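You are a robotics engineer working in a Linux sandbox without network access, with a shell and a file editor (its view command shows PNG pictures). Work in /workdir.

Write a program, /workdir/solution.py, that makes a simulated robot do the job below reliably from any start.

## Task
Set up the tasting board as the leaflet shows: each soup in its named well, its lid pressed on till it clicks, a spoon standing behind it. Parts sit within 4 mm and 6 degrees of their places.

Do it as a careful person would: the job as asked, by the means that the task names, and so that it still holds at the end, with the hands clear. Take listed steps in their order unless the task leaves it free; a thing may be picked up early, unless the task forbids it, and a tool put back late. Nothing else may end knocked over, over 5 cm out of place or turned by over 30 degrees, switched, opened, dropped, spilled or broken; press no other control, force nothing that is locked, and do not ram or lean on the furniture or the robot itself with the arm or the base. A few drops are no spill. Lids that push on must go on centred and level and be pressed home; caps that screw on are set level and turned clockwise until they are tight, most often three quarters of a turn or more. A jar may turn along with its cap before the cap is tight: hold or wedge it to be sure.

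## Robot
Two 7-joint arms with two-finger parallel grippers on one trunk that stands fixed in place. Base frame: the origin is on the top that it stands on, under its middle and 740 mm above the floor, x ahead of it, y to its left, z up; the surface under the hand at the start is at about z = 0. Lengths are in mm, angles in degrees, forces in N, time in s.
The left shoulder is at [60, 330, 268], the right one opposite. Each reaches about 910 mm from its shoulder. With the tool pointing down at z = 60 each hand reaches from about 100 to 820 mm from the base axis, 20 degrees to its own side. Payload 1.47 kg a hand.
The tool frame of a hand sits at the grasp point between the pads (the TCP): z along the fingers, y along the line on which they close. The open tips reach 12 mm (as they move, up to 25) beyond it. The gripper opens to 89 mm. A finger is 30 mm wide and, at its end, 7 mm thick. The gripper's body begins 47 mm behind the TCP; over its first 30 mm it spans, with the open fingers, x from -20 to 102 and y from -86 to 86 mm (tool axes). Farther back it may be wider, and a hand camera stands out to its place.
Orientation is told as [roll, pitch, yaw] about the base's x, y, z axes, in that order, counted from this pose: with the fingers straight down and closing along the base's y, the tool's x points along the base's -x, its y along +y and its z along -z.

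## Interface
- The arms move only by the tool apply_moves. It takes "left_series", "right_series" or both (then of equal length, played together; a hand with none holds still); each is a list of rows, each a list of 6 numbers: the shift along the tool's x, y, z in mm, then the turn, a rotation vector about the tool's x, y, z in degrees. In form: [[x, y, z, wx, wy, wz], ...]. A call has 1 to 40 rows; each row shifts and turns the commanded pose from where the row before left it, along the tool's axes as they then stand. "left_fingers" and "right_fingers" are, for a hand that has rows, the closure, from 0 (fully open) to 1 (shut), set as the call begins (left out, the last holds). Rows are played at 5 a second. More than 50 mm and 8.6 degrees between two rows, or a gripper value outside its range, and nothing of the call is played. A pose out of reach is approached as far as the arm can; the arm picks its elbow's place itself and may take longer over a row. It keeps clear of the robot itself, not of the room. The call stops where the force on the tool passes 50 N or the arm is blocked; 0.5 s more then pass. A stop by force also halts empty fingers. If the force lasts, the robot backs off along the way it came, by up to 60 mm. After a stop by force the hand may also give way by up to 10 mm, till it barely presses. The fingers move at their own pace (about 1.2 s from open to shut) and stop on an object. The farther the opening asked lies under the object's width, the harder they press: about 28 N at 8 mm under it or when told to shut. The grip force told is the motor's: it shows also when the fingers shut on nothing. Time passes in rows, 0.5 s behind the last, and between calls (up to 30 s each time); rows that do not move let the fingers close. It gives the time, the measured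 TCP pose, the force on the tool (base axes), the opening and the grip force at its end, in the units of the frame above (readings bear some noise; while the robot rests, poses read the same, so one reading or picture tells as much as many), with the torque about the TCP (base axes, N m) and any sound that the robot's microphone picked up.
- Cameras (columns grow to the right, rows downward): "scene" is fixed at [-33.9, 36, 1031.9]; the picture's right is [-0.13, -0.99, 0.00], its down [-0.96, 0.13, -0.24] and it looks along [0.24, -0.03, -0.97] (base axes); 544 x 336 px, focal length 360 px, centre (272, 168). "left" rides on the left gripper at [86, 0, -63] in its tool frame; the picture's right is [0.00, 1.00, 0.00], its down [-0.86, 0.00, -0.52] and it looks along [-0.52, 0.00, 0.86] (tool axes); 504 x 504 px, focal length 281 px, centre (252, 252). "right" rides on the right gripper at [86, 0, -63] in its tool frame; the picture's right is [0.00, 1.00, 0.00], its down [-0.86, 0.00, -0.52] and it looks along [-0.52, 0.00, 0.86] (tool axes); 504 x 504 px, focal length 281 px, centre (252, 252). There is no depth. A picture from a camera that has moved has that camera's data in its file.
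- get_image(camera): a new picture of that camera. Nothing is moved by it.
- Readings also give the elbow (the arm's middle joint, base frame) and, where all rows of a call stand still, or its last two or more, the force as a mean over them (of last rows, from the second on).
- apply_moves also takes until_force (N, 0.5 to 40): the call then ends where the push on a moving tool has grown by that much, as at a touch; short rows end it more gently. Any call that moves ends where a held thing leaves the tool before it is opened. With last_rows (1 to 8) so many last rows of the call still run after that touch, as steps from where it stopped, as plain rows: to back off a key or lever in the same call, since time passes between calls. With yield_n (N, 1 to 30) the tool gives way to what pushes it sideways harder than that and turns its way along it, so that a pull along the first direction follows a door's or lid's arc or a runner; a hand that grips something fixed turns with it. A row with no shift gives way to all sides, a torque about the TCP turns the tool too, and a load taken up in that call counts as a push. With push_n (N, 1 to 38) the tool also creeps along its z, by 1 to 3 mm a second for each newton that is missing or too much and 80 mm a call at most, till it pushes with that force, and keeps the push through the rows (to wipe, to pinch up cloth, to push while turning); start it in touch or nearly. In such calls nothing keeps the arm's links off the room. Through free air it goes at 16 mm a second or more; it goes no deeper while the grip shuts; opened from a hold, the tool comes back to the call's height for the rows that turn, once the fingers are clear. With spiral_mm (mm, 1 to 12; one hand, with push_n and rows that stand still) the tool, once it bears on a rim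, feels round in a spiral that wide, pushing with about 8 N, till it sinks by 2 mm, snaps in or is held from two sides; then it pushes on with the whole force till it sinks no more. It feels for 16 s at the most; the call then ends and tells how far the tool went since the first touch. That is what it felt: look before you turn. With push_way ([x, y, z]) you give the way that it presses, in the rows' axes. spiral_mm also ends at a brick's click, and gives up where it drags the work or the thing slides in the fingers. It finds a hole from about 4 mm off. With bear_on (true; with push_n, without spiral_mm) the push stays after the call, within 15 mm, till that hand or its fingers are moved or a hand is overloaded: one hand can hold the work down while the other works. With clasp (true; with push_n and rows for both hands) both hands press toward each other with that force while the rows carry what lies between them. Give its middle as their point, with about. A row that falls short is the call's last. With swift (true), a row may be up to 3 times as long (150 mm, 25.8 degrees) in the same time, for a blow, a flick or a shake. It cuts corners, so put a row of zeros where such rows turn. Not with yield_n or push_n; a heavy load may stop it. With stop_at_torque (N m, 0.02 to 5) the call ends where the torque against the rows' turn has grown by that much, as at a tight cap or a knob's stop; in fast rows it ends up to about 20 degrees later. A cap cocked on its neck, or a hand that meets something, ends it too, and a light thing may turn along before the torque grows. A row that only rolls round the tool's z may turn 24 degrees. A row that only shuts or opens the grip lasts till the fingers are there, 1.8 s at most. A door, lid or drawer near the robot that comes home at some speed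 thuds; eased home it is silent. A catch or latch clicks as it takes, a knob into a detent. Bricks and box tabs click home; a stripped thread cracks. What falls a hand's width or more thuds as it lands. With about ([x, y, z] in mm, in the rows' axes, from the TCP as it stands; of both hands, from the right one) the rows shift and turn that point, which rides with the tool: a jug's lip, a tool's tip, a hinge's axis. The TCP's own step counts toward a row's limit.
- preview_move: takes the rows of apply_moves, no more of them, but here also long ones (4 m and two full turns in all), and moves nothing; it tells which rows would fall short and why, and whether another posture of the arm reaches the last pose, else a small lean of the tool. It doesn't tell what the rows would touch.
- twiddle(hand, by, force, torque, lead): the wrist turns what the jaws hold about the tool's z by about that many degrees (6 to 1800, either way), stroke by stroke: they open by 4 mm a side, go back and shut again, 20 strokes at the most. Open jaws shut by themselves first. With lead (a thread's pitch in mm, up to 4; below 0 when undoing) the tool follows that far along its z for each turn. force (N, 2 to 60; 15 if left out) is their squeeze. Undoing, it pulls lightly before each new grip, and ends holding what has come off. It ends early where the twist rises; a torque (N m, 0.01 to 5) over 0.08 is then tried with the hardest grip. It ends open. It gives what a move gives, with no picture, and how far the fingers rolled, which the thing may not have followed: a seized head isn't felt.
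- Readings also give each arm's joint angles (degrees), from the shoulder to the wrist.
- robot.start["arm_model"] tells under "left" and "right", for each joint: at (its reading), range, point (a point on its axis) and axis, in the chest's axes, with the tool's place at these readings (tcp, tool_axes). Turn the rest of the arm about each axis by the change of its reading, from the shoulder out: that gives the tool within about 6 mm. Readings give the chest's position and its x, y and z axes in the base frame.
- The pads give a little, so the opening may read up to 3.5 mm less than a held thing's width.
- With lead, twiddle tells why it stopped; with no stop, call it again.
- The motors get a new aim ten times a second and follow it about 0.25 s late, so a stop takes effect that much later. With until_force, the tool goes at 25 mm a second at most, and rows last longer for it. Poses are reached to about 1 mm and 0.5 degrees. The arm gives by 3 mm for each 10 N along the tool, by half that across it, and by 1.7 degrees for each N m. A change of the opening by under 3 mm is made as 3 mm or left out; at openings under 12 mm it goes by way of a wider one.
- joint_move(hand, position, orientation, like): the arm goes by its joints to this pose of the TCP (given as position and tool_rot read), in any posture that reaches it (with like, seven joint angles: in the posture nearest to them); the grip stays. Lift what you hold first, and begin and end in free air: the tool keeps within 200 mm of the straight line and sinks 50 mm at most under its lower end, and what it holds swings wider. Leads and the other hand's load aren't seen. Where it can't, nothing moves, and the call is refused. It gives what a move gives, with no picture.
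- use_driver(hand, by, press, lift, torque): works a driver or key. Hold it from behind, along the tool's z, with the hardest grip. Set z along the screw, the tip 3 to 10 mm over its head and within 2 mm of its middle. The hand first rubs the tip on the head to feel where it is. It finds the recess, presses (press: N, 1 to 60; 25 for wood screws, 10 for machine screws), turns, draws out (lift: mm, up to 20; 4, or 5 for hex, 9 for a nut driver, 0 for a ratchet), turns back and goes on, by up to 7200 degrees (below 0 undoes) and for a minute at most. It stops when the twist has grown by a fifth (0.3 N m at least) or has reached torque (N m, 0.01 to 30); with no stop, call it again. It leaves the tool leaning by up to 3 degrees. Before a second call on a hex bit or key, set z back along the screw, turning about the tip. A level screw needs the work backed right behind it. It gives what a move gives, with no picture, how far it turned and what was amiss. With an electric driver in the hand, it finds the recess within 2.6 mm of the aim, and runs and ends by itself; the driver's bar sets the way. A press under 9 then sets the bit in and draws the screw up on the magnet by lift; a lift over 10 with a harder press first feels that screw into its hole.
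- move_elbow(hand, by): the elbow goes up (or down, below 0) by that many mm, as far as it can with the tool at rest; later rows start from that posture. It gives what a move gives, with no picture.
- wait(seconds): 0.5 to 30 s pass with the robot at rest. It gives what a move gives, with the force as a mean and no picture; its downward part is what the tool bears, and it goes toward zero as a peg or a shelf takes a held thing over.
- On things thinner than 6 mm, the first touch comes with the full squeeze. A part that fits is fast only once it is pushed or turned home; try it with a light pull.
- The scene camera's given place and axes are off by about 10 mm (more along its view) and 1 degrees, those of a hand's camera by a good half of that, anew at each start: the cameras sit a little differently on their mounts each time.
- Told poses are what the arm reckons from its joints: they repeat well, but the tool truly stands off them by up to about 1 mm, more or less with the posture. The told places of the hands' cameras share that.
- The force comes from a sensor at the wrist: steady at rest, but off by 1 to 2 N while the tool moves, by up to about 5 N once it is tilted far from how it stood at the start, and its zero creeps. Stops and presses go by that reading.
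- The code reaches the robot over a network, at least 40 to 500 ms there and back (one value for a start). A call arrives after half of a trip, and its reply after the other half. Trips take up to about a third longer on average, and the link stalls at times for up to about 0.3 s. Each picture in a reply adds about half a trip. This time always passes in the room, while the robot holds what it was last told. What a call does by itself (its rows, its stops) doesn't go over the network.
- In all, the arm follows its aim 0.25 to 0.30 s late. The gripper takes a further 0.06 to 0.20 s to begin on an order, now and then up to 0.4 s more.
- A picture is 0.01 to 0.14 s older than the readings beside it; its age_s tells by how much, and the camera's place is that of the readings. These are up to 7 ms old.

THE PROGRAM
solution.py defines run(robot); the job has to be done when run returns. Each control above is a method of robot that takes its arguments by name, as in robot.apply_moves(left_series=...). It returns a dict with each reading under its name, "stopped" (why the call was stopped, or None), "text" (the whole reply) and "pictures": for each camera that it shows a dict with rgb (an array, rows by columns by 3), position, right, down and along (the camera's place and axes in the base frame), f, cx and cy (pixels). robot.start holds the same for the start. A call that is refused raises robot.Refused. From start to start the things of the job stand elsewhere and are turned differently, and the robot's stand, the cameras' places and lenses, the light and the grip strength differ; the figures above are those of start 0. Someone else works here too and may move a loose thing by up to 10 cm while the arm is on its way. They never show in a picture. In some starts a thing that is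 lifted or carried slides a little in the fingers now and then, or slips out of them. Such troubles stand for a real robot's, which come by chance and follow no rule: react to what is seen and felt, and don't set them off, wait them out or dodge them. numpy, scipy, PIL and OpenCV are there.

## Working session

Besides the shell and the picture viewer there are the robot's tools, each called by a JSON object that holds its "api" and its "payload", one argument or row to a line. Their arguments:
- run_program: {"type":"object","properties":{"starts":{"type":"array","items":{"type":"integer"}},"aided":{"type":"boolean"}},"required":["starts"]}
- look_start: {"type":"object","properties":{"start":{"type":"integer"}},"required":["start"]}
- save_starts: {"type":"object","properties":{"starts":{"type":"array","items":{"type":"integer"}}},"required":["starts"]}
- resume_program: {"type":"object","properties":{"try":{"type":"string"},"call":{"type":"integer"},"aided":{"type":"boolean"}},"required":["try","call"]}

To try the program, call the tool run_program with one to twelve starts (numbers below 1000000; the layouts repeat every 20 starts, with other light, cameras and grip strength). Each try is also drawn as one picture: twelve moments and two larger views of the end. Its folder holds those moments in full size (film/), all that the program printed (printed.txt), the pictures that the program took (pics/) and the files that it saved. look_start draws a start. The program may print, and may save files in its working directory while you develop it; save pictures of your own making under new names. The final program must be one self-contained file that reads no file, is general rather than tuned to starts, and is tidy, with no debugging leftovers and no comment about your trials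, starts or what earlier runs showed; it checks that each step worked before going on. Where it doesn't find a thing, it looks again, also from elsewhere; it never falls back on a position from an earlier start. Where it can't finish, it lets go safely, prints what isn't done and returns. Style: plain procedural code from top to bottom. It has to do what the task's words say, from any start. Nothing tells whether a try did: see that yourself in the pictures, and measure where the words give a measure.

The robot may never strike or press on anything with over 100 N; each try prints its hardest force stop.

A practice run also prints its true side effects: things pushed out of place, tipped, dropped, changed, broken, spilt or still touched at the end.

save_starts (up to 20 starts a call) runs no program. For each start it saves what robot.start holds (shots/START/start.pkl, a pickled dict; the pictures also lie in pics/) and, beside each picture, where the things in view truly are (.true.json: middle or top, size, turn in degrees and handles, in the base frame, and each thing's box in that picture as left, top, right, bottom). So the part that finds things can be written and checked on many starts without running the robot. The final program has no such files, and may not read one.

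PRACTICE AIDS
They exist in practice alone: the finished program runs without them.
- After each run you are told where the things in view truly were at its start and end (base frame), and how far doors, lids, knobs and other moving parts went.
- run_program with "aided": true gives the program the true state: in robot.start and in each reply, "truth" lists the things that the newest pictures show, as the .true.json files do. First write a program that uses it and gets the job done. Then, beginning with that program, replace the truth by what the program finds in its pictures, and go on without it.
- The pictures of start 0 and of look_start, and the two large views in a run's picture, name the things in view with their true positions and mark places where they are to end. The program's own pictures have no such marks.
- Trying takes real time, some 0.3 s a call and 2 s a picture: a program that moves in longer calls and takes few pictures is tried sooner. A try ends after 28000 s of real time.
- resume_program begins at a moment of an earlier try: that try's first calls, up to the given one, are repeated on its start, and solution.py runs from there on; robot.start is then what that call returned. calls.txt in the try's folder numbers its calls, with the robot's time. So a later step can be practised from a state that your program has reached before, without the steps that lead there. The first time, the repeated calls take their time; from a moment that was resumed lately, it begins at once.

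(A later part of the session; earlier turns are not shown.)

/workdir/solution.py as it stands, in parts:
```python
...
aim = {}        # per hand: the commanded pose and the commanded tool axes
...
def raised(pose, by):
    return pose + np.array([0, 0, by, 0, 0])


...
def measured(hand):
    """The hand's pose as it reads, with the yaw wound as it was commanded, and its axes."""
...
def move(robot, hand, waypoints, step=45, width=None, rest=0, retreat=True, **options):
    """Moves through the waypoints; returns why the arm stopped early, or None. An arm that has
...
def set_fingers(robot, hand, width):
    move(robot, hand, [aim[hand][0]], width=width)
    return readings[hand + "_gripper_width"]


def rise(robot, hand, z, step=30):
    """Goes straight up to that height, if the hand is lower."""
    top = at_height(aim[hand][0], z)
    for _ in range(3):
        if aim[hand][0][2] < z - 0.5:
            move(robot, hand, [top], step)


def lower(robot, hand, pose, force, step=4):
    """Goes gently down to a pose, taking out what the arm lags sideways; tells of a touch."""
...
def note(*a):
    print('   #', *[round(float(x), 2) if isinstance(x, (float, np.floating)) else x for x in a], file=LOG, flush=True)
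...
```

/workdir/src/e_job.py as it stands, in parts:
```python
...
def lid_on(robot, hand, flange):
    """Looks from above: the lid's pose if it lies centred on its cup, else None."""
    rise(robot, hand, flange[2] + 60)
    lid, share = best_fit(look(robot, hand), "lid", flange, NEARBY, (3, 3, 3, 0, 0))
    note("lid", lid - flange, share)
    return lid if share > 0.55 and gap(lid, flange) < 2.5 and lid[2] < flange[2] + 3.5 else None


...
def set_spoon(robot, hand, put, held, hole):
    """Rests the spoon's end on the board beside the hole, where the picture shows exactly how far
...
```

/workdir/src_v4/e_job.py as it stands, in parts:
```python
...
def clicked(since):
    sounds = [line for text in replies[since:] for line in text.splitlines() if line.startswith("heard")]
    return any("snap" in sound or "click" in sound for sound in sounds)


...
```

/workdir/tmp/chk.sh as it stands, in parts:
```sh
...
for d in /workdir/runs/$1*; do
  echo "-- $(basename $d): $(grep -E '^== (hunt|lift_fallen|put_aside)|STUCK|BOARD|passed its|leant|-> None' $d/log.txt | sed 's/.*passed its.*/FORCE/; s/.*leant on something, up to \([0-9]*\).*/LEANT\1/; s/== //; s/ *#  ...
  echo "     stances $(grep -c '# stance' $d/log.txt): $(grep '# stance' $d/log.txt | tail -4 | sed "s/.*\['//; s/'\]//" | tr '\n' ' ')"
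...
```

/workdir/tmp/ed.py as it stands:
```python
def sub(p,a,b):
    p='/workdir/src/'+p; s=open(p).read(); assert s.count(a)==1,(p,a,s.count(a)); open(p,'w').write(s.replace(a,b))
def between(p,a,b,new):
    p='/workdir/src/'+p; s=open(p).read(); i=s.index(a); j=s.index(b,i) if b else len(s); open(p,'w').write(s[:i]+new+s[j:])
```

```bash
cd /workdir && for r in 037_start0 038_start0 049_start62; do echo "-- $r"; python3 - <<E
import re
L=open('runs/$r/log.txt').read().split('\n')
for i,l in enumerate(L):
    if "'push_n': 38" in l:
        for x in L[i-6:i+7]: print(re.sub(r' q \[[^]]*\]','',x)[:200])
E
done
```

```text
-- 037_start0
212 r apply {'until_force': 4} [318.4, -129.0, 80.4] [0.2, -0.2, -104.9] F [-0.7, -0.4, 1.5] w 44.0 t 352.3 ['TOUCH']
   # touch [ 0.6  0.2 24.9 -0.2  0.1]
213 r apply {'push_n': 12} [318.9, -128.5, 79.4] [0.0, 0.0, -105.0] F [-1.4, -1.2, 8.3] w 44.9 t 354.8 
214 r apply {'push_n': 20} [320.0, -127.9, 78.8] [0.0, 0.1, -105.0] F [-5.4, -6.3, 25.4] w 45.6 t 357.2 
215 r apply {'push_n': 27} [319.8, -128.2, 77.5] [-0.3, 0.0, -105.0] F [-4.5, -2.3, 20.1] w 50.8 t 360.0 
216 r apply {'push_n': 33} [321.3, -128.0, 78.6] [-0.6, 0.0, -105.0] F [-9.1, -10.4, 43.1] w 45.6 t 362.5 
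217 r apply {'push_n': 38} [321.2, -127.5, 79.4] [-0.3, 0.0, -105.1] F [-9.3, -10.1, 42.0] w 42.0 t 365.3 
218 r apply  [318.3, -129.6, 90.3] [0.0, 0.0, -104.9] F [-0.2, -0.3, 0.2] w 42.3 t 366.7 ['stopped in row 4 (right hand): the held thing left the tool; the commanded pose is now the measured one']
219 r apply  [317.6, -129.1, 110.6] [0.0, 0.0, -105.0] F [-0.4, -0.3, 0.3] w 42.3 t 367.8 
220 r apply {'right_fingers': 0.41} [317.7, -129.1, 110.6] [0.0, 0.0, -105.0] F [-0.3, -0.2, 0.3] w 52.4 t 369.1 
221 r apply  [317.4, -129.6, 179.5] [0.0, 0.0, -105.0] F [-0.2, -0.3, 0.3] w 52.4 t 370.9 
== hunt lid -120
222 r apply {'right_fingers': 0.0} [317.6, -129.4, 179.7] [0.2, -0.1, -17.1] F [-0.4, -0.4, 0.1] w 88.4 t 374.4 
-- 038_start0
152 r apply {'until_force': 4} [319.2, 31.6, 81.6] [-0.1, -0.1, 90.0] F [0.0, -0.6, 0.6] w 44.4 t 258.8 ['TOUCH']
   # touch [ 0.2  0.3 24.6 -0.1 -0. ]
153 r apply {'push_n': 12} [319.6, 32.3, 79.3] [0.4, -0.3, 90.3] F [-0.7, -0.8, 7.8] w 48.8 t 261.2 
154 r apply {'push_n': 20} [318.9, 33.8, 78.4] [0.8, -0.2, 90.2] F [-4.8, -3.9, 18.8] w 48.8 t 263.2 
155 r apply {'push_n': 27} [318.8, 34.4, 77.6] [1.0, 0.0, 90.2] F [-5.8, -6.5, 28.0] w 48.8 t 265.1 
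156 r apply {'push_n': 33} [319.1, 34.3, 77.4] [1.0, 0.1, 90.2] F [-6.8, -8.5, 33.5] w 48.8 t 267.1 
157 r apply {'push_n': 38} [319.0, 34.4, 77.1] [1.0, 0.2, 90.2] F [-6.6, -9.8, 38.0] w 49.1 t 269.1 
158 r apply  [319.1, 30.7, 92.9] [0.0, 0.0, 90.1] F [-0.3, -0.2, 0.5] w 48.8 t 270.6 
159 r apply  [319.4, 31.1, 116.4] [0.0, 0.0, 90.1] F [-0.1, -0.1, 0.0] w 48.8 t 271.6 
160 r PIC split d[-0.4, 1.9, -84.4] z[9.0, 54.0] yaw-39.0 tilt0 | lid d[-5.4, 0.9, -16.4] z[82.0, 119.0] yaw151.0 tilt15
   # lid [-1.   5.5 -9.7  0.   0. ] 0.44
161 r apply {'right_fingers': 0.41} [319.5, 31.1, 117.1] [0.0, 0.0, 90.1] F [-0.1, 0.1, 0.1] w 52.0 t 273.8 
162 r apply  [318.7, 30.8, 179.3] [0.0, 0.0, 90.1] F [0.2, -0.1, 0.3] w 52.0 t 275.5 
-- 049_start62
202 r apply {'until_force': 4} [369.9, -77.7, 82.1] [0.1, -0.1, -104.9] F [-0.2, 0.1, 0.8] w 44.3 t 303.0 ['TOUCH']
   # touch [ 0.7  0.1 25.4 -0.1  0.1]
203 r apply {'push_n': 12} [369.8, -77.7, 79.9] [-0.1, 0.2, -104.9] F [-0.6, 0.7, 5.3] w 49.3 t 305.4 
204 r apply {'push_n': 20} [370.4, -76.5, 79.2] [-0.6, 0.1, -104.7] F [-4.0, -1.2, 17.2] w 48.7 t 307.3 
205 r apply {'push_n': 27} [369.5, -75.3, 77.8] [-1.3, -0.2, -104.7] F [-8.9, -3.8, 29.1] w 48.7 t 309.1 
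206 r apply {'push_n': 33} [369.4, -74.8, 77.2] [-1.3, -0.1, -104.6] F [-9.7, -4.6, 34.2] w 48.7 t 310.9 
207 r apply {'push_n': 38} [369.5, -74.5, 77.0] [-1.4, -0.2, -104.7] F [-10.9, -5.5, 37.2] w 48.7 t 312.8 
208 r apply  [369.4, -78.4, 93.6] [-0.1, 0.0, -104.8] F [-0.2, 0.4, -0.3] w 48.7 t 314.2 
209 r apply  [369.0, -78.4, 116.7] [-0.2, 0.0, -104.8] F [-0.2, -0.1, -0.3] w 48.7 t 315.1 
210 r PIC black d[0.0, 0.4, -84.7] z[9.0, 54.0] yaw-70.0 tilt0 | lid d[-5.0, 1.4, -16.7] z[81.0, 118.0] yaw104.0 tilt14
   # lid [-1.8 -0.9 -3.5  0.   0. ] 0.4
211 r apply {'right_fingers': 0.41} [369.4, -78.2, 116.7] [0.3, 0.3, -104.8] F [-0.3, 0.2, -0.1] w 52.1 t 317.0 
212 r apply  [368.7, -78.9, 180.5] [0.3, 0.3, -104.8] F [-0.3, 0.2, -0.3] w 52.1 t 318.7 
```

```bash
cd /workdir && grep -n -B3 -A3 'hardest press' runs/069_start140/log.txt | head -12 | cut -c1-260; for v in 2 5; do echo "--- v$v"; grep -A26 'def press_lid' src_v$v/e_job.py | head -34; done; for r in runs/00[1-8]_*; do echo $r $(grep -c push_n $r/solution.py); done; grep -l 'hardest press' runs/*/log.txt
```

```text
114-== serve cup -120
115-== fetch cup -120
116-   # choose_grip cup -> ('left', array([146. , 237.7,  44.2,   0. ,   0. ]), array([146. , 237.7,  45.2, -32. , 135. ]), array([ 317.9, -128.1,   54.2,  -32. ,   90. ])) cpu 0.11
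117:84 l apply {'left_fingers': 0.21} [178.5, 236.1, 150.2] [-0.8, -31.6, 135.3] F [0.3, -0.3, 0.0] w 69.6 q [-88, 45, 132, 157, -23, 91, 25] t 138.8 ['the left forearm leant on something, up to 65 N', 'hardest press of base, trunk or arm so far: 32 N', 'stopp
118:85 l apply  [273.5, 223.8, 150.1] [0.1, -30.7, 134.4] F [0.2, -0.3, -0.1] w 69.6 q [-79, 31, 116, 142, -26, 87, 12] t 140.5 ['the left forearm leant on something, up to 4 N', 'hardest press of base, trunk or arm so far: 32 N']
119:86 l move_ {'by': 150} [273.0, 224.1, 149.8] [0.1, -30.6, 134.4] F [0.2, -0.2, -0.3] w 69.6 q [-101, 19, 136, 144, -16, 82, 1] t 141.8 ['left hand out of reach, approached as far as the arm can: row 1', 'hardest press of base, trunk or arm so far: 32 N']
120-== fetch cup -120
121:87 l apply  [273.4, 223.4, 260.3] [0.2, -30.5, 134.3] F [0.0, -0.4, 0.0] w 69.6 q [-102, 27, 142, 131, -15, 102, 3] t 143.6 ['hardest press of base, trunk or arm so far: 32 N']
122:88 l joint  [349.9, 388.9, 329.8] [0.0, 0.2, 90.2] F [-0.4, -0.1, -0.3] w 69.6 q [-31, -37, 14, 132, 8, 85, -111] t 148.3 ['hardest press of base, trunk or arm so far: 32 N']
123-89 r PREVIEW right hand would fall short: row 5 (row 5: the arm would meet the other arm; short by 14.0 mm and 0.0 degrees; another posture of the arm reaches the 
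124-90 r PREVIEW right hand would fall short: row 5 (row 5: the arm would meet the other arm; short by 18.0 mm and 0.0 degrees; another posture of the arm reaches the 
125-91 r PREVIEW right hand would fall short: row 4 (row 4: the arm would meet the other arm; short by 9.0 mm and 0.0 degrees; another posture of the arm reaches the l
--- v2
def press_lid(robot, hand, flange):
    """Lets go of the lid, sees that it is centred, and presses on its flange till it clicks."""
    told = len(replies)
    set_fingers(robot, hand, 44)
    rise(robot, hand, flange[2] + 60)
    lid, share = best_fit(look(robot, hand), "lid", flange, NEARBY, (3, 3, 3, 0, 0))
    note("lid", lid - flange, share)
    if share < 0.55 or gap(lid, flange) > 2.5 or lid[2] > flange[2] + 3.5:
        return False
    upright = np.r_[0, aim[hand][0][4]]
    if abs(aim[hand][0][3]) > 1:
        move(robot, hand, [np.r_[raised(lid, 60)[:3], upright]], 20)
        lid = best_fit(look(robot, hand), "lid", lid, NEARBY, (3, 3, 3, 0, 0))[0]
    over = np.r_[lid[:3], upright]
    move(robot, hand, [raised(over, 42)], 10)
    lower(robot, hand, raised(over, 18), 4)
    note("touch", measured(hand)[0] - over)
    touch = aim[hand][0]
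    for force in (12, 20, 27, 33, 38):
        move(robot, hand, [touch], rest=5, push_n=force)
        if clicked(told):
            break
    rise(robot, hand, touch[2] + 30, 15)
    aim[hand] = measured(hand)
    return clicked(told)


--- v5
def press_lid(robot, hand, flange):
    """Lets go of the lid, sees that it is centred, and presses on its flange till it clicks. One that
    takes the full force silently and stays centred was home already."""
    set_fingers(robot, hand, 44)
    lid = lid_on(robot, hand, flange)
    if lid is None:
        return False
    upright = np.r_[0, aim[hand][0][4]]
    if abs(aim[hand][0][3]) > 1:
        move(robot, hand, [np.r_[raised(lid, 60)[:3], upright]], 20)
        lid = best_fit(look(robot, hand), "lid", lid, NEARBY, (3, 3, 3, 0, 0))[0]
    over = np.r_[lid[:3], upright]
    move(robot, hand, [raised(over, 42)], 10)
    lower(robot, hand, raised(over, 18), 4)
    note("touch", measured(hand)[0] - over)
    touch = aim[hand][0]
    for force in (12, 20, 27, 33, 38):
        move(robot, hand, [touch], rest=5, push_n=force)
        clicked = any("snap" in sound or "click" in sound for sound in sounds)
        if clicked:
            break
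    rise(robot, hand, touch[2] + 30, 15)
    aim[hand] = measured(hand)
    return clicked or lid_on(robot, hand, lid) is not None


def set_spoon(robot, hand, y, put, held, hole):
runs/002_start1
runs/004_start0 0
runs/005_start1 1
runs/006_start1 1
runs/007_start1 2
runs/008_start15 0
runs/015_start17/log.txt
runs/030_start2/log.txt
runs/030_start7/log.txt
runs/031_start15/log.txt
runs/043_start52/log.txt
runs/046_start45/log.txt
runs/064_start127/log.txt
runs/066_start127/log.txt
runs/069_start140/log.txtgrep: runs/002_start1/solution.py: No such file or directory
```

View /workdir/runs/070_start134/film.png

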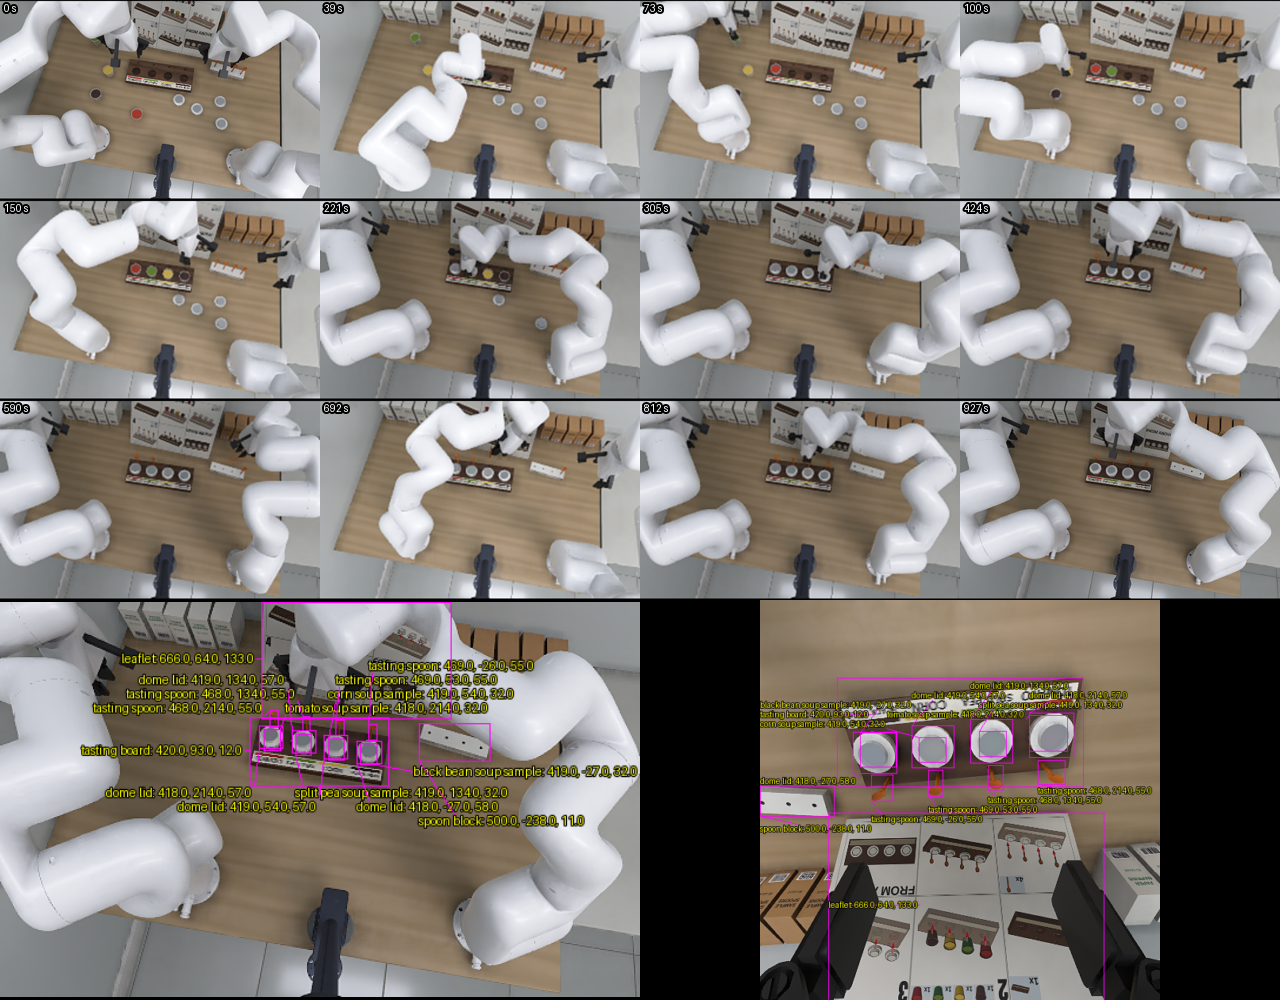

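```bash
cd /workdir && for r in 005_start1 006_start1 007_start1; do echo "--- $r"; grep -n -B9 -A7 push_n runs/$r/solution.py | cut -c1-170 | head -48; grep -i -B3 -A2 'snap\|click' runs/$r/printed.txt | cut -c1-220 | head -24; done
```

```text
--- 005_start1
18-def go(h,p1,r=(0,0,0),f=None,step=40,still=0,quiet=False,**kw):
19-    robot=S['robot']
20-    p,R=CMD.get(h) or pose(h)
21-    rr=rows(p,R,np.array(p1,float),rot(r),step)+[[0.]*6]*still
22-    CMD[h]=(np.array(p1,float),rot(r))
23-    for i in range(0,len(rr),40):
24-        a={h+'_series':rr[i:i+40]}
25-        if f is not None:a[h+'_fingers']=f
26-        S['r']=robot.apply_moves(**a,**kw)
27:        if S['r']['stopped'] or 'push_n' in kw:
28-            CMD.pop(h);break
29-    if not quiet: show(h,str(np.round(p1,1).tolist()))
30-    return S['r']
31-def wait(h,s=0.5):
32-    S['r']=S['robot'].wait(seconds=s); show(h,'wait')
33-def snap(c,name):
34-    r=S['robot'].get_image(camera=c)
--- 006_start1
18-def go(h,p1,r=(0,0,0),f=None,step=40,still=0,quiet=False,**kw):
19-    robot=S['robot']
20-    p,R=CMD.get(h) or pose(h)
21-    rr=rows(p,R,np.array(p1,float),rot(r),step)+[[0.]*6]*still
22-    CMD[h]=(np.array(p1,float),rot(r))
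23-    for i in range(0,len(rr),40):
24-        a={h+'_series':rr[i:i+40]}
25-        if f is not None:a[h+'_fingers']=f
26-        S['r']=robot.apply_moves(**a,**kw)
27:        if S['r']['stopped'] or 'push_n' in kw:
28-            CMD.pop(h);break
29-    if not quiet: show(h,str(np.round(p1,1).tolist()))
30-    return S['r']
31-def wait(h,s=0.5):
32-    S['r']=S['robot'].wait(seconds=s); show(h,'wait')
33-def snap(c,name):
34-    r=S['robot'].get_image(camera=c)
--- 007_start1
18-def go(h,p1,r=(0,0,0),f=None,step=40,still=0,quiet=False,**kw):
19-    robot=S['robot']
20-    p,R=CMD.get(h) or pose(h)
21-    rr=rows(p,R,np.array(p1,float),rot(r),step)+[[0.]*6]*still
22-    CMD[h]=(np.array(p1,float),rot(r))
23-    for i in range(0,len(rr),40):
24-        a={h+'_series':rr[i:i+40]}
25-        if f is not None:a[h+'_fingers']=f
26-        S['r']=robot.apply_moves(**a,**kw)
27:        if S['r']['stopped'] or 'push_n' in kw:
28-            CMD.pop(h);break
29-    if not quiet: show(h,str(np.round(p1,1).tolist()))
30-    return S['r']
31-def wait(h,s=0.5):
32-    S['r']=S['robot'].wait(seconds=s); show(h,'wait')
33-def snap(c,name):
34-    r=S['robot'].get_image(camera=c)
--
41-    x=min(t,key=lambda x:np.hypot(x['centre'][0]-near[0],x['centre'][1]-near[1]))
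42-    print('   TRUE',x['name'],x['centre'],x['yaw'],x['tilt'],x['foot_top_z'],x['size'])
43-def cl(w): return 1-w/88.8
44-def run(robot):
45-    S['robot']=robot;S['r']=robot.start
46-    bx,by=418.3,-8.2
47-    h='right';r=(0,0,-90)
48-    wait(h)
49-    for n in (10,15,20,25,30,34,38):
50:        S['r']=robot.apply_moves(right_series=[[0]*6]*6,push_n=n);show(h,n);tr('lid',[bx,by+120])
51-        if 'click' in S['r']['text']:print(S['r'].keys())
52-    wait(h)
53-    snap(h,'lidI')
54-    S['r']=robot.apply_moves(right_series=[[0]*6]*3,right_fingers=cl(60));show(h)
55-    S['r']=robot.apply_moves(right_series=[[0,0,-20,0,0,0]]*3);show(h)
56-    snap(h,'lidJ');tr('lid',[bx,by+120]);tr('tomato',[0,0])
57-    print('.'*1500)
   TRUE dome lid [419.0, 114.0, 58.0] -65.0 1 [48.0, 68.0] [57.0, 57.0, 18.0]
right 20 -> [419.0, 112.4, 83.2] [0.0, 0.0, -90.1] F [-6.0, -9.6, 20.8] w 36.8 21.7 q [69, 30, -21, 103, 14, 49, -48] t 67.1 []
   TRUE dome lid [419.0, 114.0, 58.0] -65.0 1 [48.0, 68.0] [57.0, 57.0, 18.0]
right 25 -> [419.0, 111.7, 82.3] [-0.1, 0.0, -90.1] F [-7.8, -11.7, 24.3] w 36.8 21.4 q [69, 30, -21, 103, 14, 49, -48] t 69.1 ['heard: snap']
   TRUE dome lid [419.0, 113.0, 57.0] -65.0 1 [47.0, 67.0] [57.0, 57.0, 18.0]
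right 30 -> [419.2, 111.8, 82.2] [-0.2, 0.0, -90.1] F [-9.7, -14.1, 29.8] w 36.8 21.4 q [69, 30, -21, 103, 14, 49, -48] t 71.2 []
```

```bash
cd /workdir && grep -A22 "'push_n': 38" runs/037_start0/log.txt | grep PIC | cut -c1-200 | head -3; grep -B4 -A2 -m3 'touch' runs/042_start40/log.txt >/dev/null; cp -r src src_v12a; python3 - <<'E'
import sys; sys.path.insert(0,'tmp')
from ed import *
between('e_job.py','def press_lid(','def set_spoon(','''def press_lid(robot, hand, flange):
    """Lets go of the lid, sees that it is centred, and presses on its top with shut fingers,
    harder and harder. Tells whether it has clicked."""
    set_fingers(robot, hand, 44)
    for _ in range(3):
        lid = lid_on(robot, hand, flange)
        if lid is None or clicked():
            return lid is not None
        over = np.r_[lid[:3], 0, aim[hand][0][4]]
        move(robot, hand, [raised(over, 60)], 20, width=0)
        move(robot, hand, [raised(over, 50)], 10)
        lower(robot, hand, raised(over, 28), 4)
        note("touch", measured(hand)[0] - over)
        touch = aim[hand][0]
        for force in (12, 20, 27, 33, 38):
            if not clicked():
                move(robot, hand, [touch], rest=5, push_n=force)
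        rise(robot, hand, flange[2] + 60, 15)
        aim[hand] = measured(hand)
        set_fingers(robot, hand, 52)
    return clicked()


''')
sub('e_job.py','def press_lid(','''def clicked():
    return any("snap" in sound or "click" in sound for sound in sounds)


def press_lid(''')
E
cat > tmp/lidsonly.py <<'E'

# ---- practice: cups and lids only
_attempt = attempt
def attempt(robot, step, kind, y):
    return kind != 'spoon' and _attempt(robot, step, kind, y)
E
./build.sh && cat tmp/lidsonly.py >> solution.py && python3 -m py_compile solution.py
```

```text
223 r PIC black d[1.4, 2.4, -147.7] z[9.0, 54.0] yaw97.0 tilt0 | lid d[1.4, 2.4, -122.7] z[48.0, 66.0] yaw114.0 tilt0
225 r PIC black d[1.4, 2.4, -148.6] z[9.0, 54.0] yaw97.0 tilt0 | lid d[1.4, 2.4, -123.6] z[48.0, 66.0] yaw114.0 tilt0
227 r PIC black d[1.0, 2.0, -148.3] z[9.0, 54.0] yaw97.0 tilt0 | lid d[1.0, 2.0, -123.3] z[48.0, 66.0] yaw114.0 tilt0
1653 solution.py
```

{"api": "run_program", "payload": {
  "starts": [134,140,62],
  "aided": true
}}

```text
start 134: the program ran to its end; ended at 313 s after 219 calls; force stops 0; side effects: none; picture: runs/071_start134/film.png
truly, at the start (base frame, mm): tomato soup sample middle [197.0, 163.0, 23.0], turned -159.0 degrees; split pea soup sample middle [565.0, 458.0, 23.0], turned -140.0 degrees; corn soup sample middle [394.0, 347.0, 23.0], turned 12.0 degrees; black bean soup sample middle [262.0, 375.0, 23.0], turned 169.0 degrees; tasting spoon middle [511.0, -173.0, 52.0], turned -99.0 degrees; tasting spoon middle [503.0, -216.0, 52.0], turned -99.0 degrees; tasting spoon middle [496.0, -260.0, 52.0], turned -99.0 degrees; tasting spoon middle [489.0, -303.0, 52.0], turned -99.0 degrees; dome lid middle [277.0, -111.0,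 9.0], turned 59.0 degrees; dome lid middle [224.0, -232.0, 9.0], turned 102.0 degrees; dome lid middle [309.0, -19.0, 9.0], turned 91.0 degrees; dome lid middle [333.0, -218.0, 9.0], turned 118.0 degrees; spoon block middle [500.0, -238.0, 11.0], turned -99.0 degrees; tasting board middle [419.0, 92.0, 12.0], turned -90.0 degrees; leaflet middle [666.0, 64.0, 133.0], turned -94.0 degrees
truly, at the end (base frame, mm): tomato soup sample middle [419.0, 213.0, 32.0], turned -144.0 degrees; split pea soup sample middle [418.0, 133.0, 32.0], turned -139.0 degrees; corn soup sample middle [419.0, 53.0, 32.0], turned 12.0 degrees; black bean soup sample middle [418.0, -27.0, 32.0], turned -176.0 degrees; tasting spoon middle [511.0, -173.0, 52.0], turned -99.0 degrees; tasting spoon middle [503.0, -216.0, 52.0], turned -99.0 degrees; tasting spoon middle [496.0, -260.0, 52.0], turned -99.0 degrees; dome lid middle [419.0, 213.0, 57.0], turned 61.0 degrees; dome lid middle [418.0, -27.0, 57.0], turned 132.0 degrees; dome lid middle [419.0, 53.0, 57.0], turned 16.0 degrees; dome lid middle [418.0, 133.0, 57.0], turned 119.0 degrees; tasting board middle [419.0, 93.0, 12.0], turned -90.0 degrees; leaflet middle [666.0, 64.0, 133.0], turned -94.0 degrees; spoon block middle [500.0, -238.0, 11.0], turned -99.0 degrees
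Not done: the spoon for the tomato well: its cup is missing
Not done: the spoon for the split pea well: its cup is missing
Not done: the spoon for the corn well: its cup is missing
Not done: the spoon for the black bean well: its cup is missing
elbow 309 done 8 {}

start 140: the program ran to its end; ended at 362 s after 224 calls; force stops 0; side effects: none; picture: runs/071_start140/film.png
truly, at the start (base frame, mm): tomato soup sample middle [446.0, 288.0, 23.0], turned 51.0 degrees; split pea soup sample middle [230.0, 331.0, 23.0], turned 7.0 degrees; black bean soup sample middle [147.0, 239.0, 23.0], turned 91.0 degrees; tasting spoon middle [403.0, -268.0, 52.0], turned -96.0 degrees; tasting spoon middle [398.0, -312.0, 52.0], turned -96.0 degrees; tasting spoon middle [394.0, -356.0, 52.0], turned -96.0 degrees; tasting spoon middle [389.0, -399.0, 52.0], turned -96.0 degrees; dome lid middle [164.0, -241.0, 9.0], turned 83.0 degrees; dome lid middle [213.0, -355.0, 9.0], turned 88.0 degrees; dome lid middle [263.0, -228.0, 9.0], turned 61.0 degrees; dome lid middle [299.0, -376.0, 9.0], turned 91.0 degrees; leaflet middle [553.0, 10.0, 133.0], turned -96.0 degrees; tasting board middle [319.0, -8.0, 12.0], turned -90.0 degrees; spoon block middle [396.0, -334.0, 11.0], turned -96.0 degrees; spoon carton middle [633.0, -308.0, 58.0], turned -88.0 degrees; spoon carton middle [627.0, -368.0, 58.0], turned -91.0 degrees
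truly, at the end (base frame, mm): tomato soup sample middle [319.0, 113.0, 32.0], turned 51.0 degrees; split pea soup sample middle [319.0, 33.0, 32.0], turned -21.0 degrees; corn soup sample middle [319.0, -47.0, 32.0], turned 152.0 degrees; black bean soup sample middle [319.0, -127.0, 32.0], turned 78.0 degrees; tasting spoon middle [403.0, -268.0, 52.0], turned -96.0 degrees; tasting spoon middle [398.0, -312.0, 52.0], turned -96.0 degrees; tasting spoon middle [394.0, -356.0, 52.0], turned -96.0 degrees; tasting spoon middle [389.0, -399.0, 52.0], turned -96.0 degrees; dome lid middle [319.0, -127.0, 57.0], turned 112.0 degrees; dome lid middle [319.0, 33.0, 57.0], turned -176.0 degrees; dome lid middle [319.0, 113.0, 57.0], turned 61.0 degrees; dome lid middle [319.0, -47.0, 57.0], turned 105.0 degrees; tasting board middle [319.0, -7.0, 12.0], turned -90.0 degrees; leaflet middle [553.0, 10.0, 133.0], turned -96.0 degrees; napkin carton middle [627.0, 412.0, 58.0], turned -92.0 degrees; napkin carton middle [627.0, 352.0, 58.0], turned -88.0 degrees
Not done: the spoon for the tomato well: its cup is missing
Not done: the spoon for the split pea well: its cup is missing
Not done: the spoon for the corn well: its cup is missing
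Not done: the spoon for the black bean well: its cup is missing
elbow 498 done 8 {}

start 62: the program ran to its end; ended at 323 s after 223 calls; force stops 0; side effects: none; picture: runs/071_start62/film.png
truly, at the start (base frame, mm): tomato soup sample middle [380.0, 260.0, 23.0], turned 103.0 degrees; split pea soup sample middle [150.0, 219.0, 23.0], turned -95.0 degrees; corn soup sample middle [191.0, 363.0, 23.0], turned -23.0 degrees; black bean soup sample middle [257.0, 243.0, 23.0], turned -71.0 degrees; tasting spoon middle [452.0, -209.0, 52.0], turned -67.0 degrees; tasting spoon middle [469.0, -249.0, 52.0], turned -67.0 degrees; tasting spoon middle [486.0, -290.0, 52.0], turned -67.0 degrees; tasting spoon middle [503.0, -331.0, 52.0], turned -67.0 degrees; dome lid middle [197.0, -110.0, 9.0], turned -84.0 degrees; dome lid middle [262.0, -264.0, 9.0], turned 62.0 degrees; dome lid middle [356.0, -210.0, 9.0], turned 70.0 degrees; dome lid middle [370.0, -341.0, 9.0], turned 62.0 degrees; spoon block middle [478.0, -270.0, 11.0], turned -67.0 degrees; tasting board middle [369.0, 42.0, 12.0], turned -90.0 degrees; leaflet middle [618.0, 53.0, 133.0], turned -92.0 degrees; spoon carton middle [683.0, -258.0, 58.0], turned -88.0 degrees
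truly, at the end (base frame, mm): tomato soup sample middle [368.0, 163.0, 32.0], turned 166.0 degrees; split pea soup sample middle [369.0, 83.0, 32.0], turned -93.0 degrees; corn soup sample middle [369.0, 3.0, 32.0], turned -110.0 degrees; black bean soup sample middle [369.0, -77.0, 32.0], turned -71.0 degrees; tasting spoon middle [452.0, -209.0, 52.0], turned -67.0 degrees; tasting spoon middle [469.0, -249.0, 52.0], turned -67.0 degrees; tasting spoon middle [486.0, -290.0, 52.0], turned -67.0 degrees; dome lid middle [368.0, 163.0, 57.0], turned -84.0 degrees; dome lid middle [369.0, -77.0, 57.0], turned 90.0 degrees; dome lid middle [369.0, 3.0, 57.0], turned 24.0 degrees; dome lid middle [369.0, 83.0, 57.0], turned 62.0 degrees; tasting board middle [369.0, 43.0, 12.0], turned -90.0 degrees; leaflet middle [618.0, 53.0, 133.0], turned -92.0 degrees; napkin carton middle [677.0, 462.0, 58.0], turned -92.0 degrees; napkin carton middle [677.0, 402.0, 58.0], turned -88.0 degrees; spoon block middle [478.0, -270.0, 11.0], turned -67.0 degrees
Not done: the spoon for the tomato well: its cup is missing
Not done: the spoon for the split pea well: its cup is missing
Not done: the spoon for the corn well: its cup is missing
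Not done: the spoon for the black bean well: its cup is missing
elbow 373 done 8 {}
```

```bash
cd /workdir && for s in 134 140 62; do echo -- $s; grep -E "# touch|push_n" runs/071_start$s/log.txt | sed 's/ q \[[^]]*\]//' | cut -c1-170; done; grep -B9 -A1 "'push_n': 38" runs/037_start0/log.txt | cut -c1-120 | head -3;  grep -A40 "deliver right lid -120" runs/037_start0/log.txt | grep -n 'heard\|PIC' | cut -c1-260 | head -5
```

```text
-- 134
   # touch [ 0.1  0.6 34.1  0.2  0.2]
124 r apply {'push_n': 12} [418.7, 214.1, 90.6] [0.4, 0.3, -89.8] F [-1.7, -3.1, 11.6] w 0.0 t 185.6 
125 r apply {'push_n': 20} [419.4, 214.2, 89.7] [0.4, 0.2, -89.8] F [-4.4, -8.4, 21.3] w 0.0 t 187.3 ['heard: snap']
   # touch [ 0.1 -0.1 33.8 -0.2 -0.1]
152 r apply {'push_n': 12} [418.6, 133.7, 91.0] [0.0, -0.2, -105.1] F [-1.1, -4.5, 12.2] w 0.0 t 223.1 
153 r apply {'push_n': 20} [419.0, 133.4, 89.8] [0.0, -0.4, -105.0] F [-3.5, -8.2, 20.1] w 0.0 t 224.9 ['heard: snap']
   # touch [ 0.3  0.  34.3 -0.2 -0.1]
180 r apply {'push_n': 12} [419.4, 54.0, 91.0] [0.0, -0.2, -75.1] F [-2.2, -2.1, 12.1] w 0.0 t 258.3 
181 r apply {'push_n': 20} [419.5, 54.1, 89.8] [0.1, -0.3, -75.1] F [-4.4, -5.0, 20.0] w 0.0 t 260.1 ['heard: snap']
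   # touch [ 0.9 -0.7 34.7 -0.2  0.1]
210 r apply {'push_n': 12} [419.7, -26.6, 91.4] [0.0, -0.3, -104.8] F [-1.6, -2.5, 10.3] w 0.0 t 299.7 
211 r apply {'push_n': 20} [419.9, -26.5, 90.1] [0.1, -0.6, -104.9] F [-4.2, -7.3, 20.2] w 0.0 t 301.5 ['heard: snap']
-- 140
   # touch [-0.1  0.  35.6 -0.2 -0.1]
125 r apply {'push_n': 12} [320.7, 114.3, 92.1] [0.3, -0.1, -90.1] F [-2.7, -2.2, 10.9] w 0.0 t 203.6 
126 r apply {'push_n': 20} [320.8, 114.3, 90.8] [0.2, -0.2, -90.2] F [-4.8, -6.5, 19.3] w 0.0 t 205.6 ['heard: snap']
   # touch [ 0.3  0.5 35.2 -0.1 -0. ]
153 r apply {'push_n': 12} [321.4, 34.7, 91.8] [-0.4, -0.1, -105.0] F [-3.1, -2.7, 12.9] w 0.0 t 248.4 
154 r apply {'push_n': 20} [321.3, 34.8, 90.7] [-0.5, -0.3, -105.0] F [-6.4, -6.0, 21.4] w 0.0 t 250.3 ['heard: snap']
   # touch [ 1.2 -0.4 35.1 -0.1  0.1]
184 r apply {'push_n': 12} [321.4, -47.2, 91.9] [-0.3, -0.1, 90.1] F [-2.0, -2.6, 11.4] w 0.0 t 297.9 
185 r apply {'push_n': 20} [322.1, -46.8, 90.8] [-0.1, 0.1, 90.1] F [-5.1, -5.7, 20.1] w 0.0 t 299.9 ['heard: snap']
   # touch [ 0.4  0.  35.7 -0.2  0. ]
214 r apply {'push_n': 12} [321.4, -125.9, 91.8] [0.2, -0.3, -105.0] F [-4.0, -3.2, 12.5] w 0.0 t 345.0 
215 r apply {'push_n': 20} [321.9, -126.0, 91.0] [0.3, -0.3, -105.0] F [-5.2, -5.2, 19.7] w 0.0 t 346.9 
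216 r apply {'push_n': 27} [322.0, -126.0, 90.5] [0.3, -0.4, -105.0] F [-7.8, -7.0, 25.6] w 0.0 t 348.9 ['heard: snap']
-- 62
   # touch [ 0.4  0.6 35.3  0.  -0.3]
128 r apply {'push_n': 12} [370.4, 163.8, 91.7] [0.2, 0.0, -75.2] F [-2.5, -3.6, 11.8] w 0.0 t 194.0 
129 r apply {'push_n': 20} [370.7, 164.2, 91.3] [0.3, -0.1, -75.2] F [-3.9, -7.2, 20.2] w 0.0 t 195.8 
130 r apply {'push_n': 27} [370.9, 164.2, 90.5] [0.3, -0.3, -75.3] F [-5.6, -10.6, 26.4] w 0.0 t 197.7 ['heard: snap']
   # touch [ 0.3 -0.3 35.4 -0.   0.3]
157 r apply {'push_n': 12} [370.9, 83.0, 91.6] [0.1, -0.1, -89.7] F [-2.2, -3.5, 10.8] w 0.0 t 235.7 
158 r apply {'push_n': 20} [371.0, 83.4, 90.5] [0.1, -0.3, -89.6] F [-4.4, -7.5, 19.7] w 0.0 t 237.6 ['heard: snap']
   # touch [ 0.3  0.5 35.7  0.1 -0.3]
185 r apply {'push_n': 12} [370.9, 3.7, 91.8] [-0.1, 0.0, -75.2] F [-2.2, -2.7, 10.2] w 0.0 t 271.1 
186 r apply {'push_n': 20} [370.8, 4.0, 90.4] [-0.1, -0.1, -75.2] F [-4.9, -6.3, 20.2] w 0.0 t 273.0 ['heard: snap']
   # touch [ 0.3  0.3 35.  -0.  -0. ]
213 r apply {'push_n': 12} [370.5, -77.0, 91.7] [-0.1, -0.2, -105.0] F [-2.8, -2.6, 11.2] w 0.0 t 307.3 
214 r apply {'push_n': 20} [370.9, -76.9, 91.5] [-0.1, -0.1, -105.0] F [-4.6, -4.9, 19.2] w 0.0 t 309.2 
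215 r apply {'push_n': 27} [371.2, -76.8, 90.2] [-0.1, -0.3, -105.0] F [-7.7, -7.3, 27.9] w 0.0 t 311.0 ['heard: snap']
209 r PIC black d[-0.5, 1.0, -84.3] z[9.0, 54.0] yaw97.0 tilt0 | lid d[-0.5, 1.0, -59.3] z[48.0, 66.0] yaw114.0 tilt0
210 r apply  [317.7, -129.1, 98.2] [0.2, -0.2, -104.9] F [-0.4, -0.2, 0.2] w 44.0 q [13, -16, 27, 156, 11, 39, -45] t 34
211 r apply {'until_force': 4} [318.2, -129.3, 84.1] [0.2, -0.2, -104.9] F [-0.3, -0.2, 0.0] w 44.0 q [12, -13, 27, 157,
4:201 r PIC black d[-1.1, -4.4, -89.5] z[9.0, 54.0] yaw93.0 tilt0 | lid d[-1.1, -4.4, -27.5] z[85.0, 103.0] yaw113.0 tilt0
9:204 r apply {'until_force': 3} [319.2, -120.7, 86.1] [-0.1, -17.8, -104.9] F [0.2, -0.5, -0.1] w 36.4 q [9, -1, 35, 142, -11, 55, -24] t 342.9 ['heard: snap', 'TOUCH']
14:207 r PIC black d[-1.0, -7.2, -85.9] z[9.0, 54.0] yaw97.0 tilt0 | lid d[-1.0, -7.2, -60.9] z[48.0, 66.0] yaw114.0 tilt0
17:209 r PIC black d[-0.5, 1.0, -84.3] z[9.0, 54.0] yaw97.0 tilt0 | lid d[-0.5, 1.0, -59.3] z[48.0, 66.0] yaw114.0 tilt0
33:223 r PIC black d[1.4, 2.4, -147.7] z[9.0, 54.0] yaw97.0 tilt0 | lid d[1.4, 2.4, -122.7] z[48.0, 66.0] yaw114.0 tilt0
```

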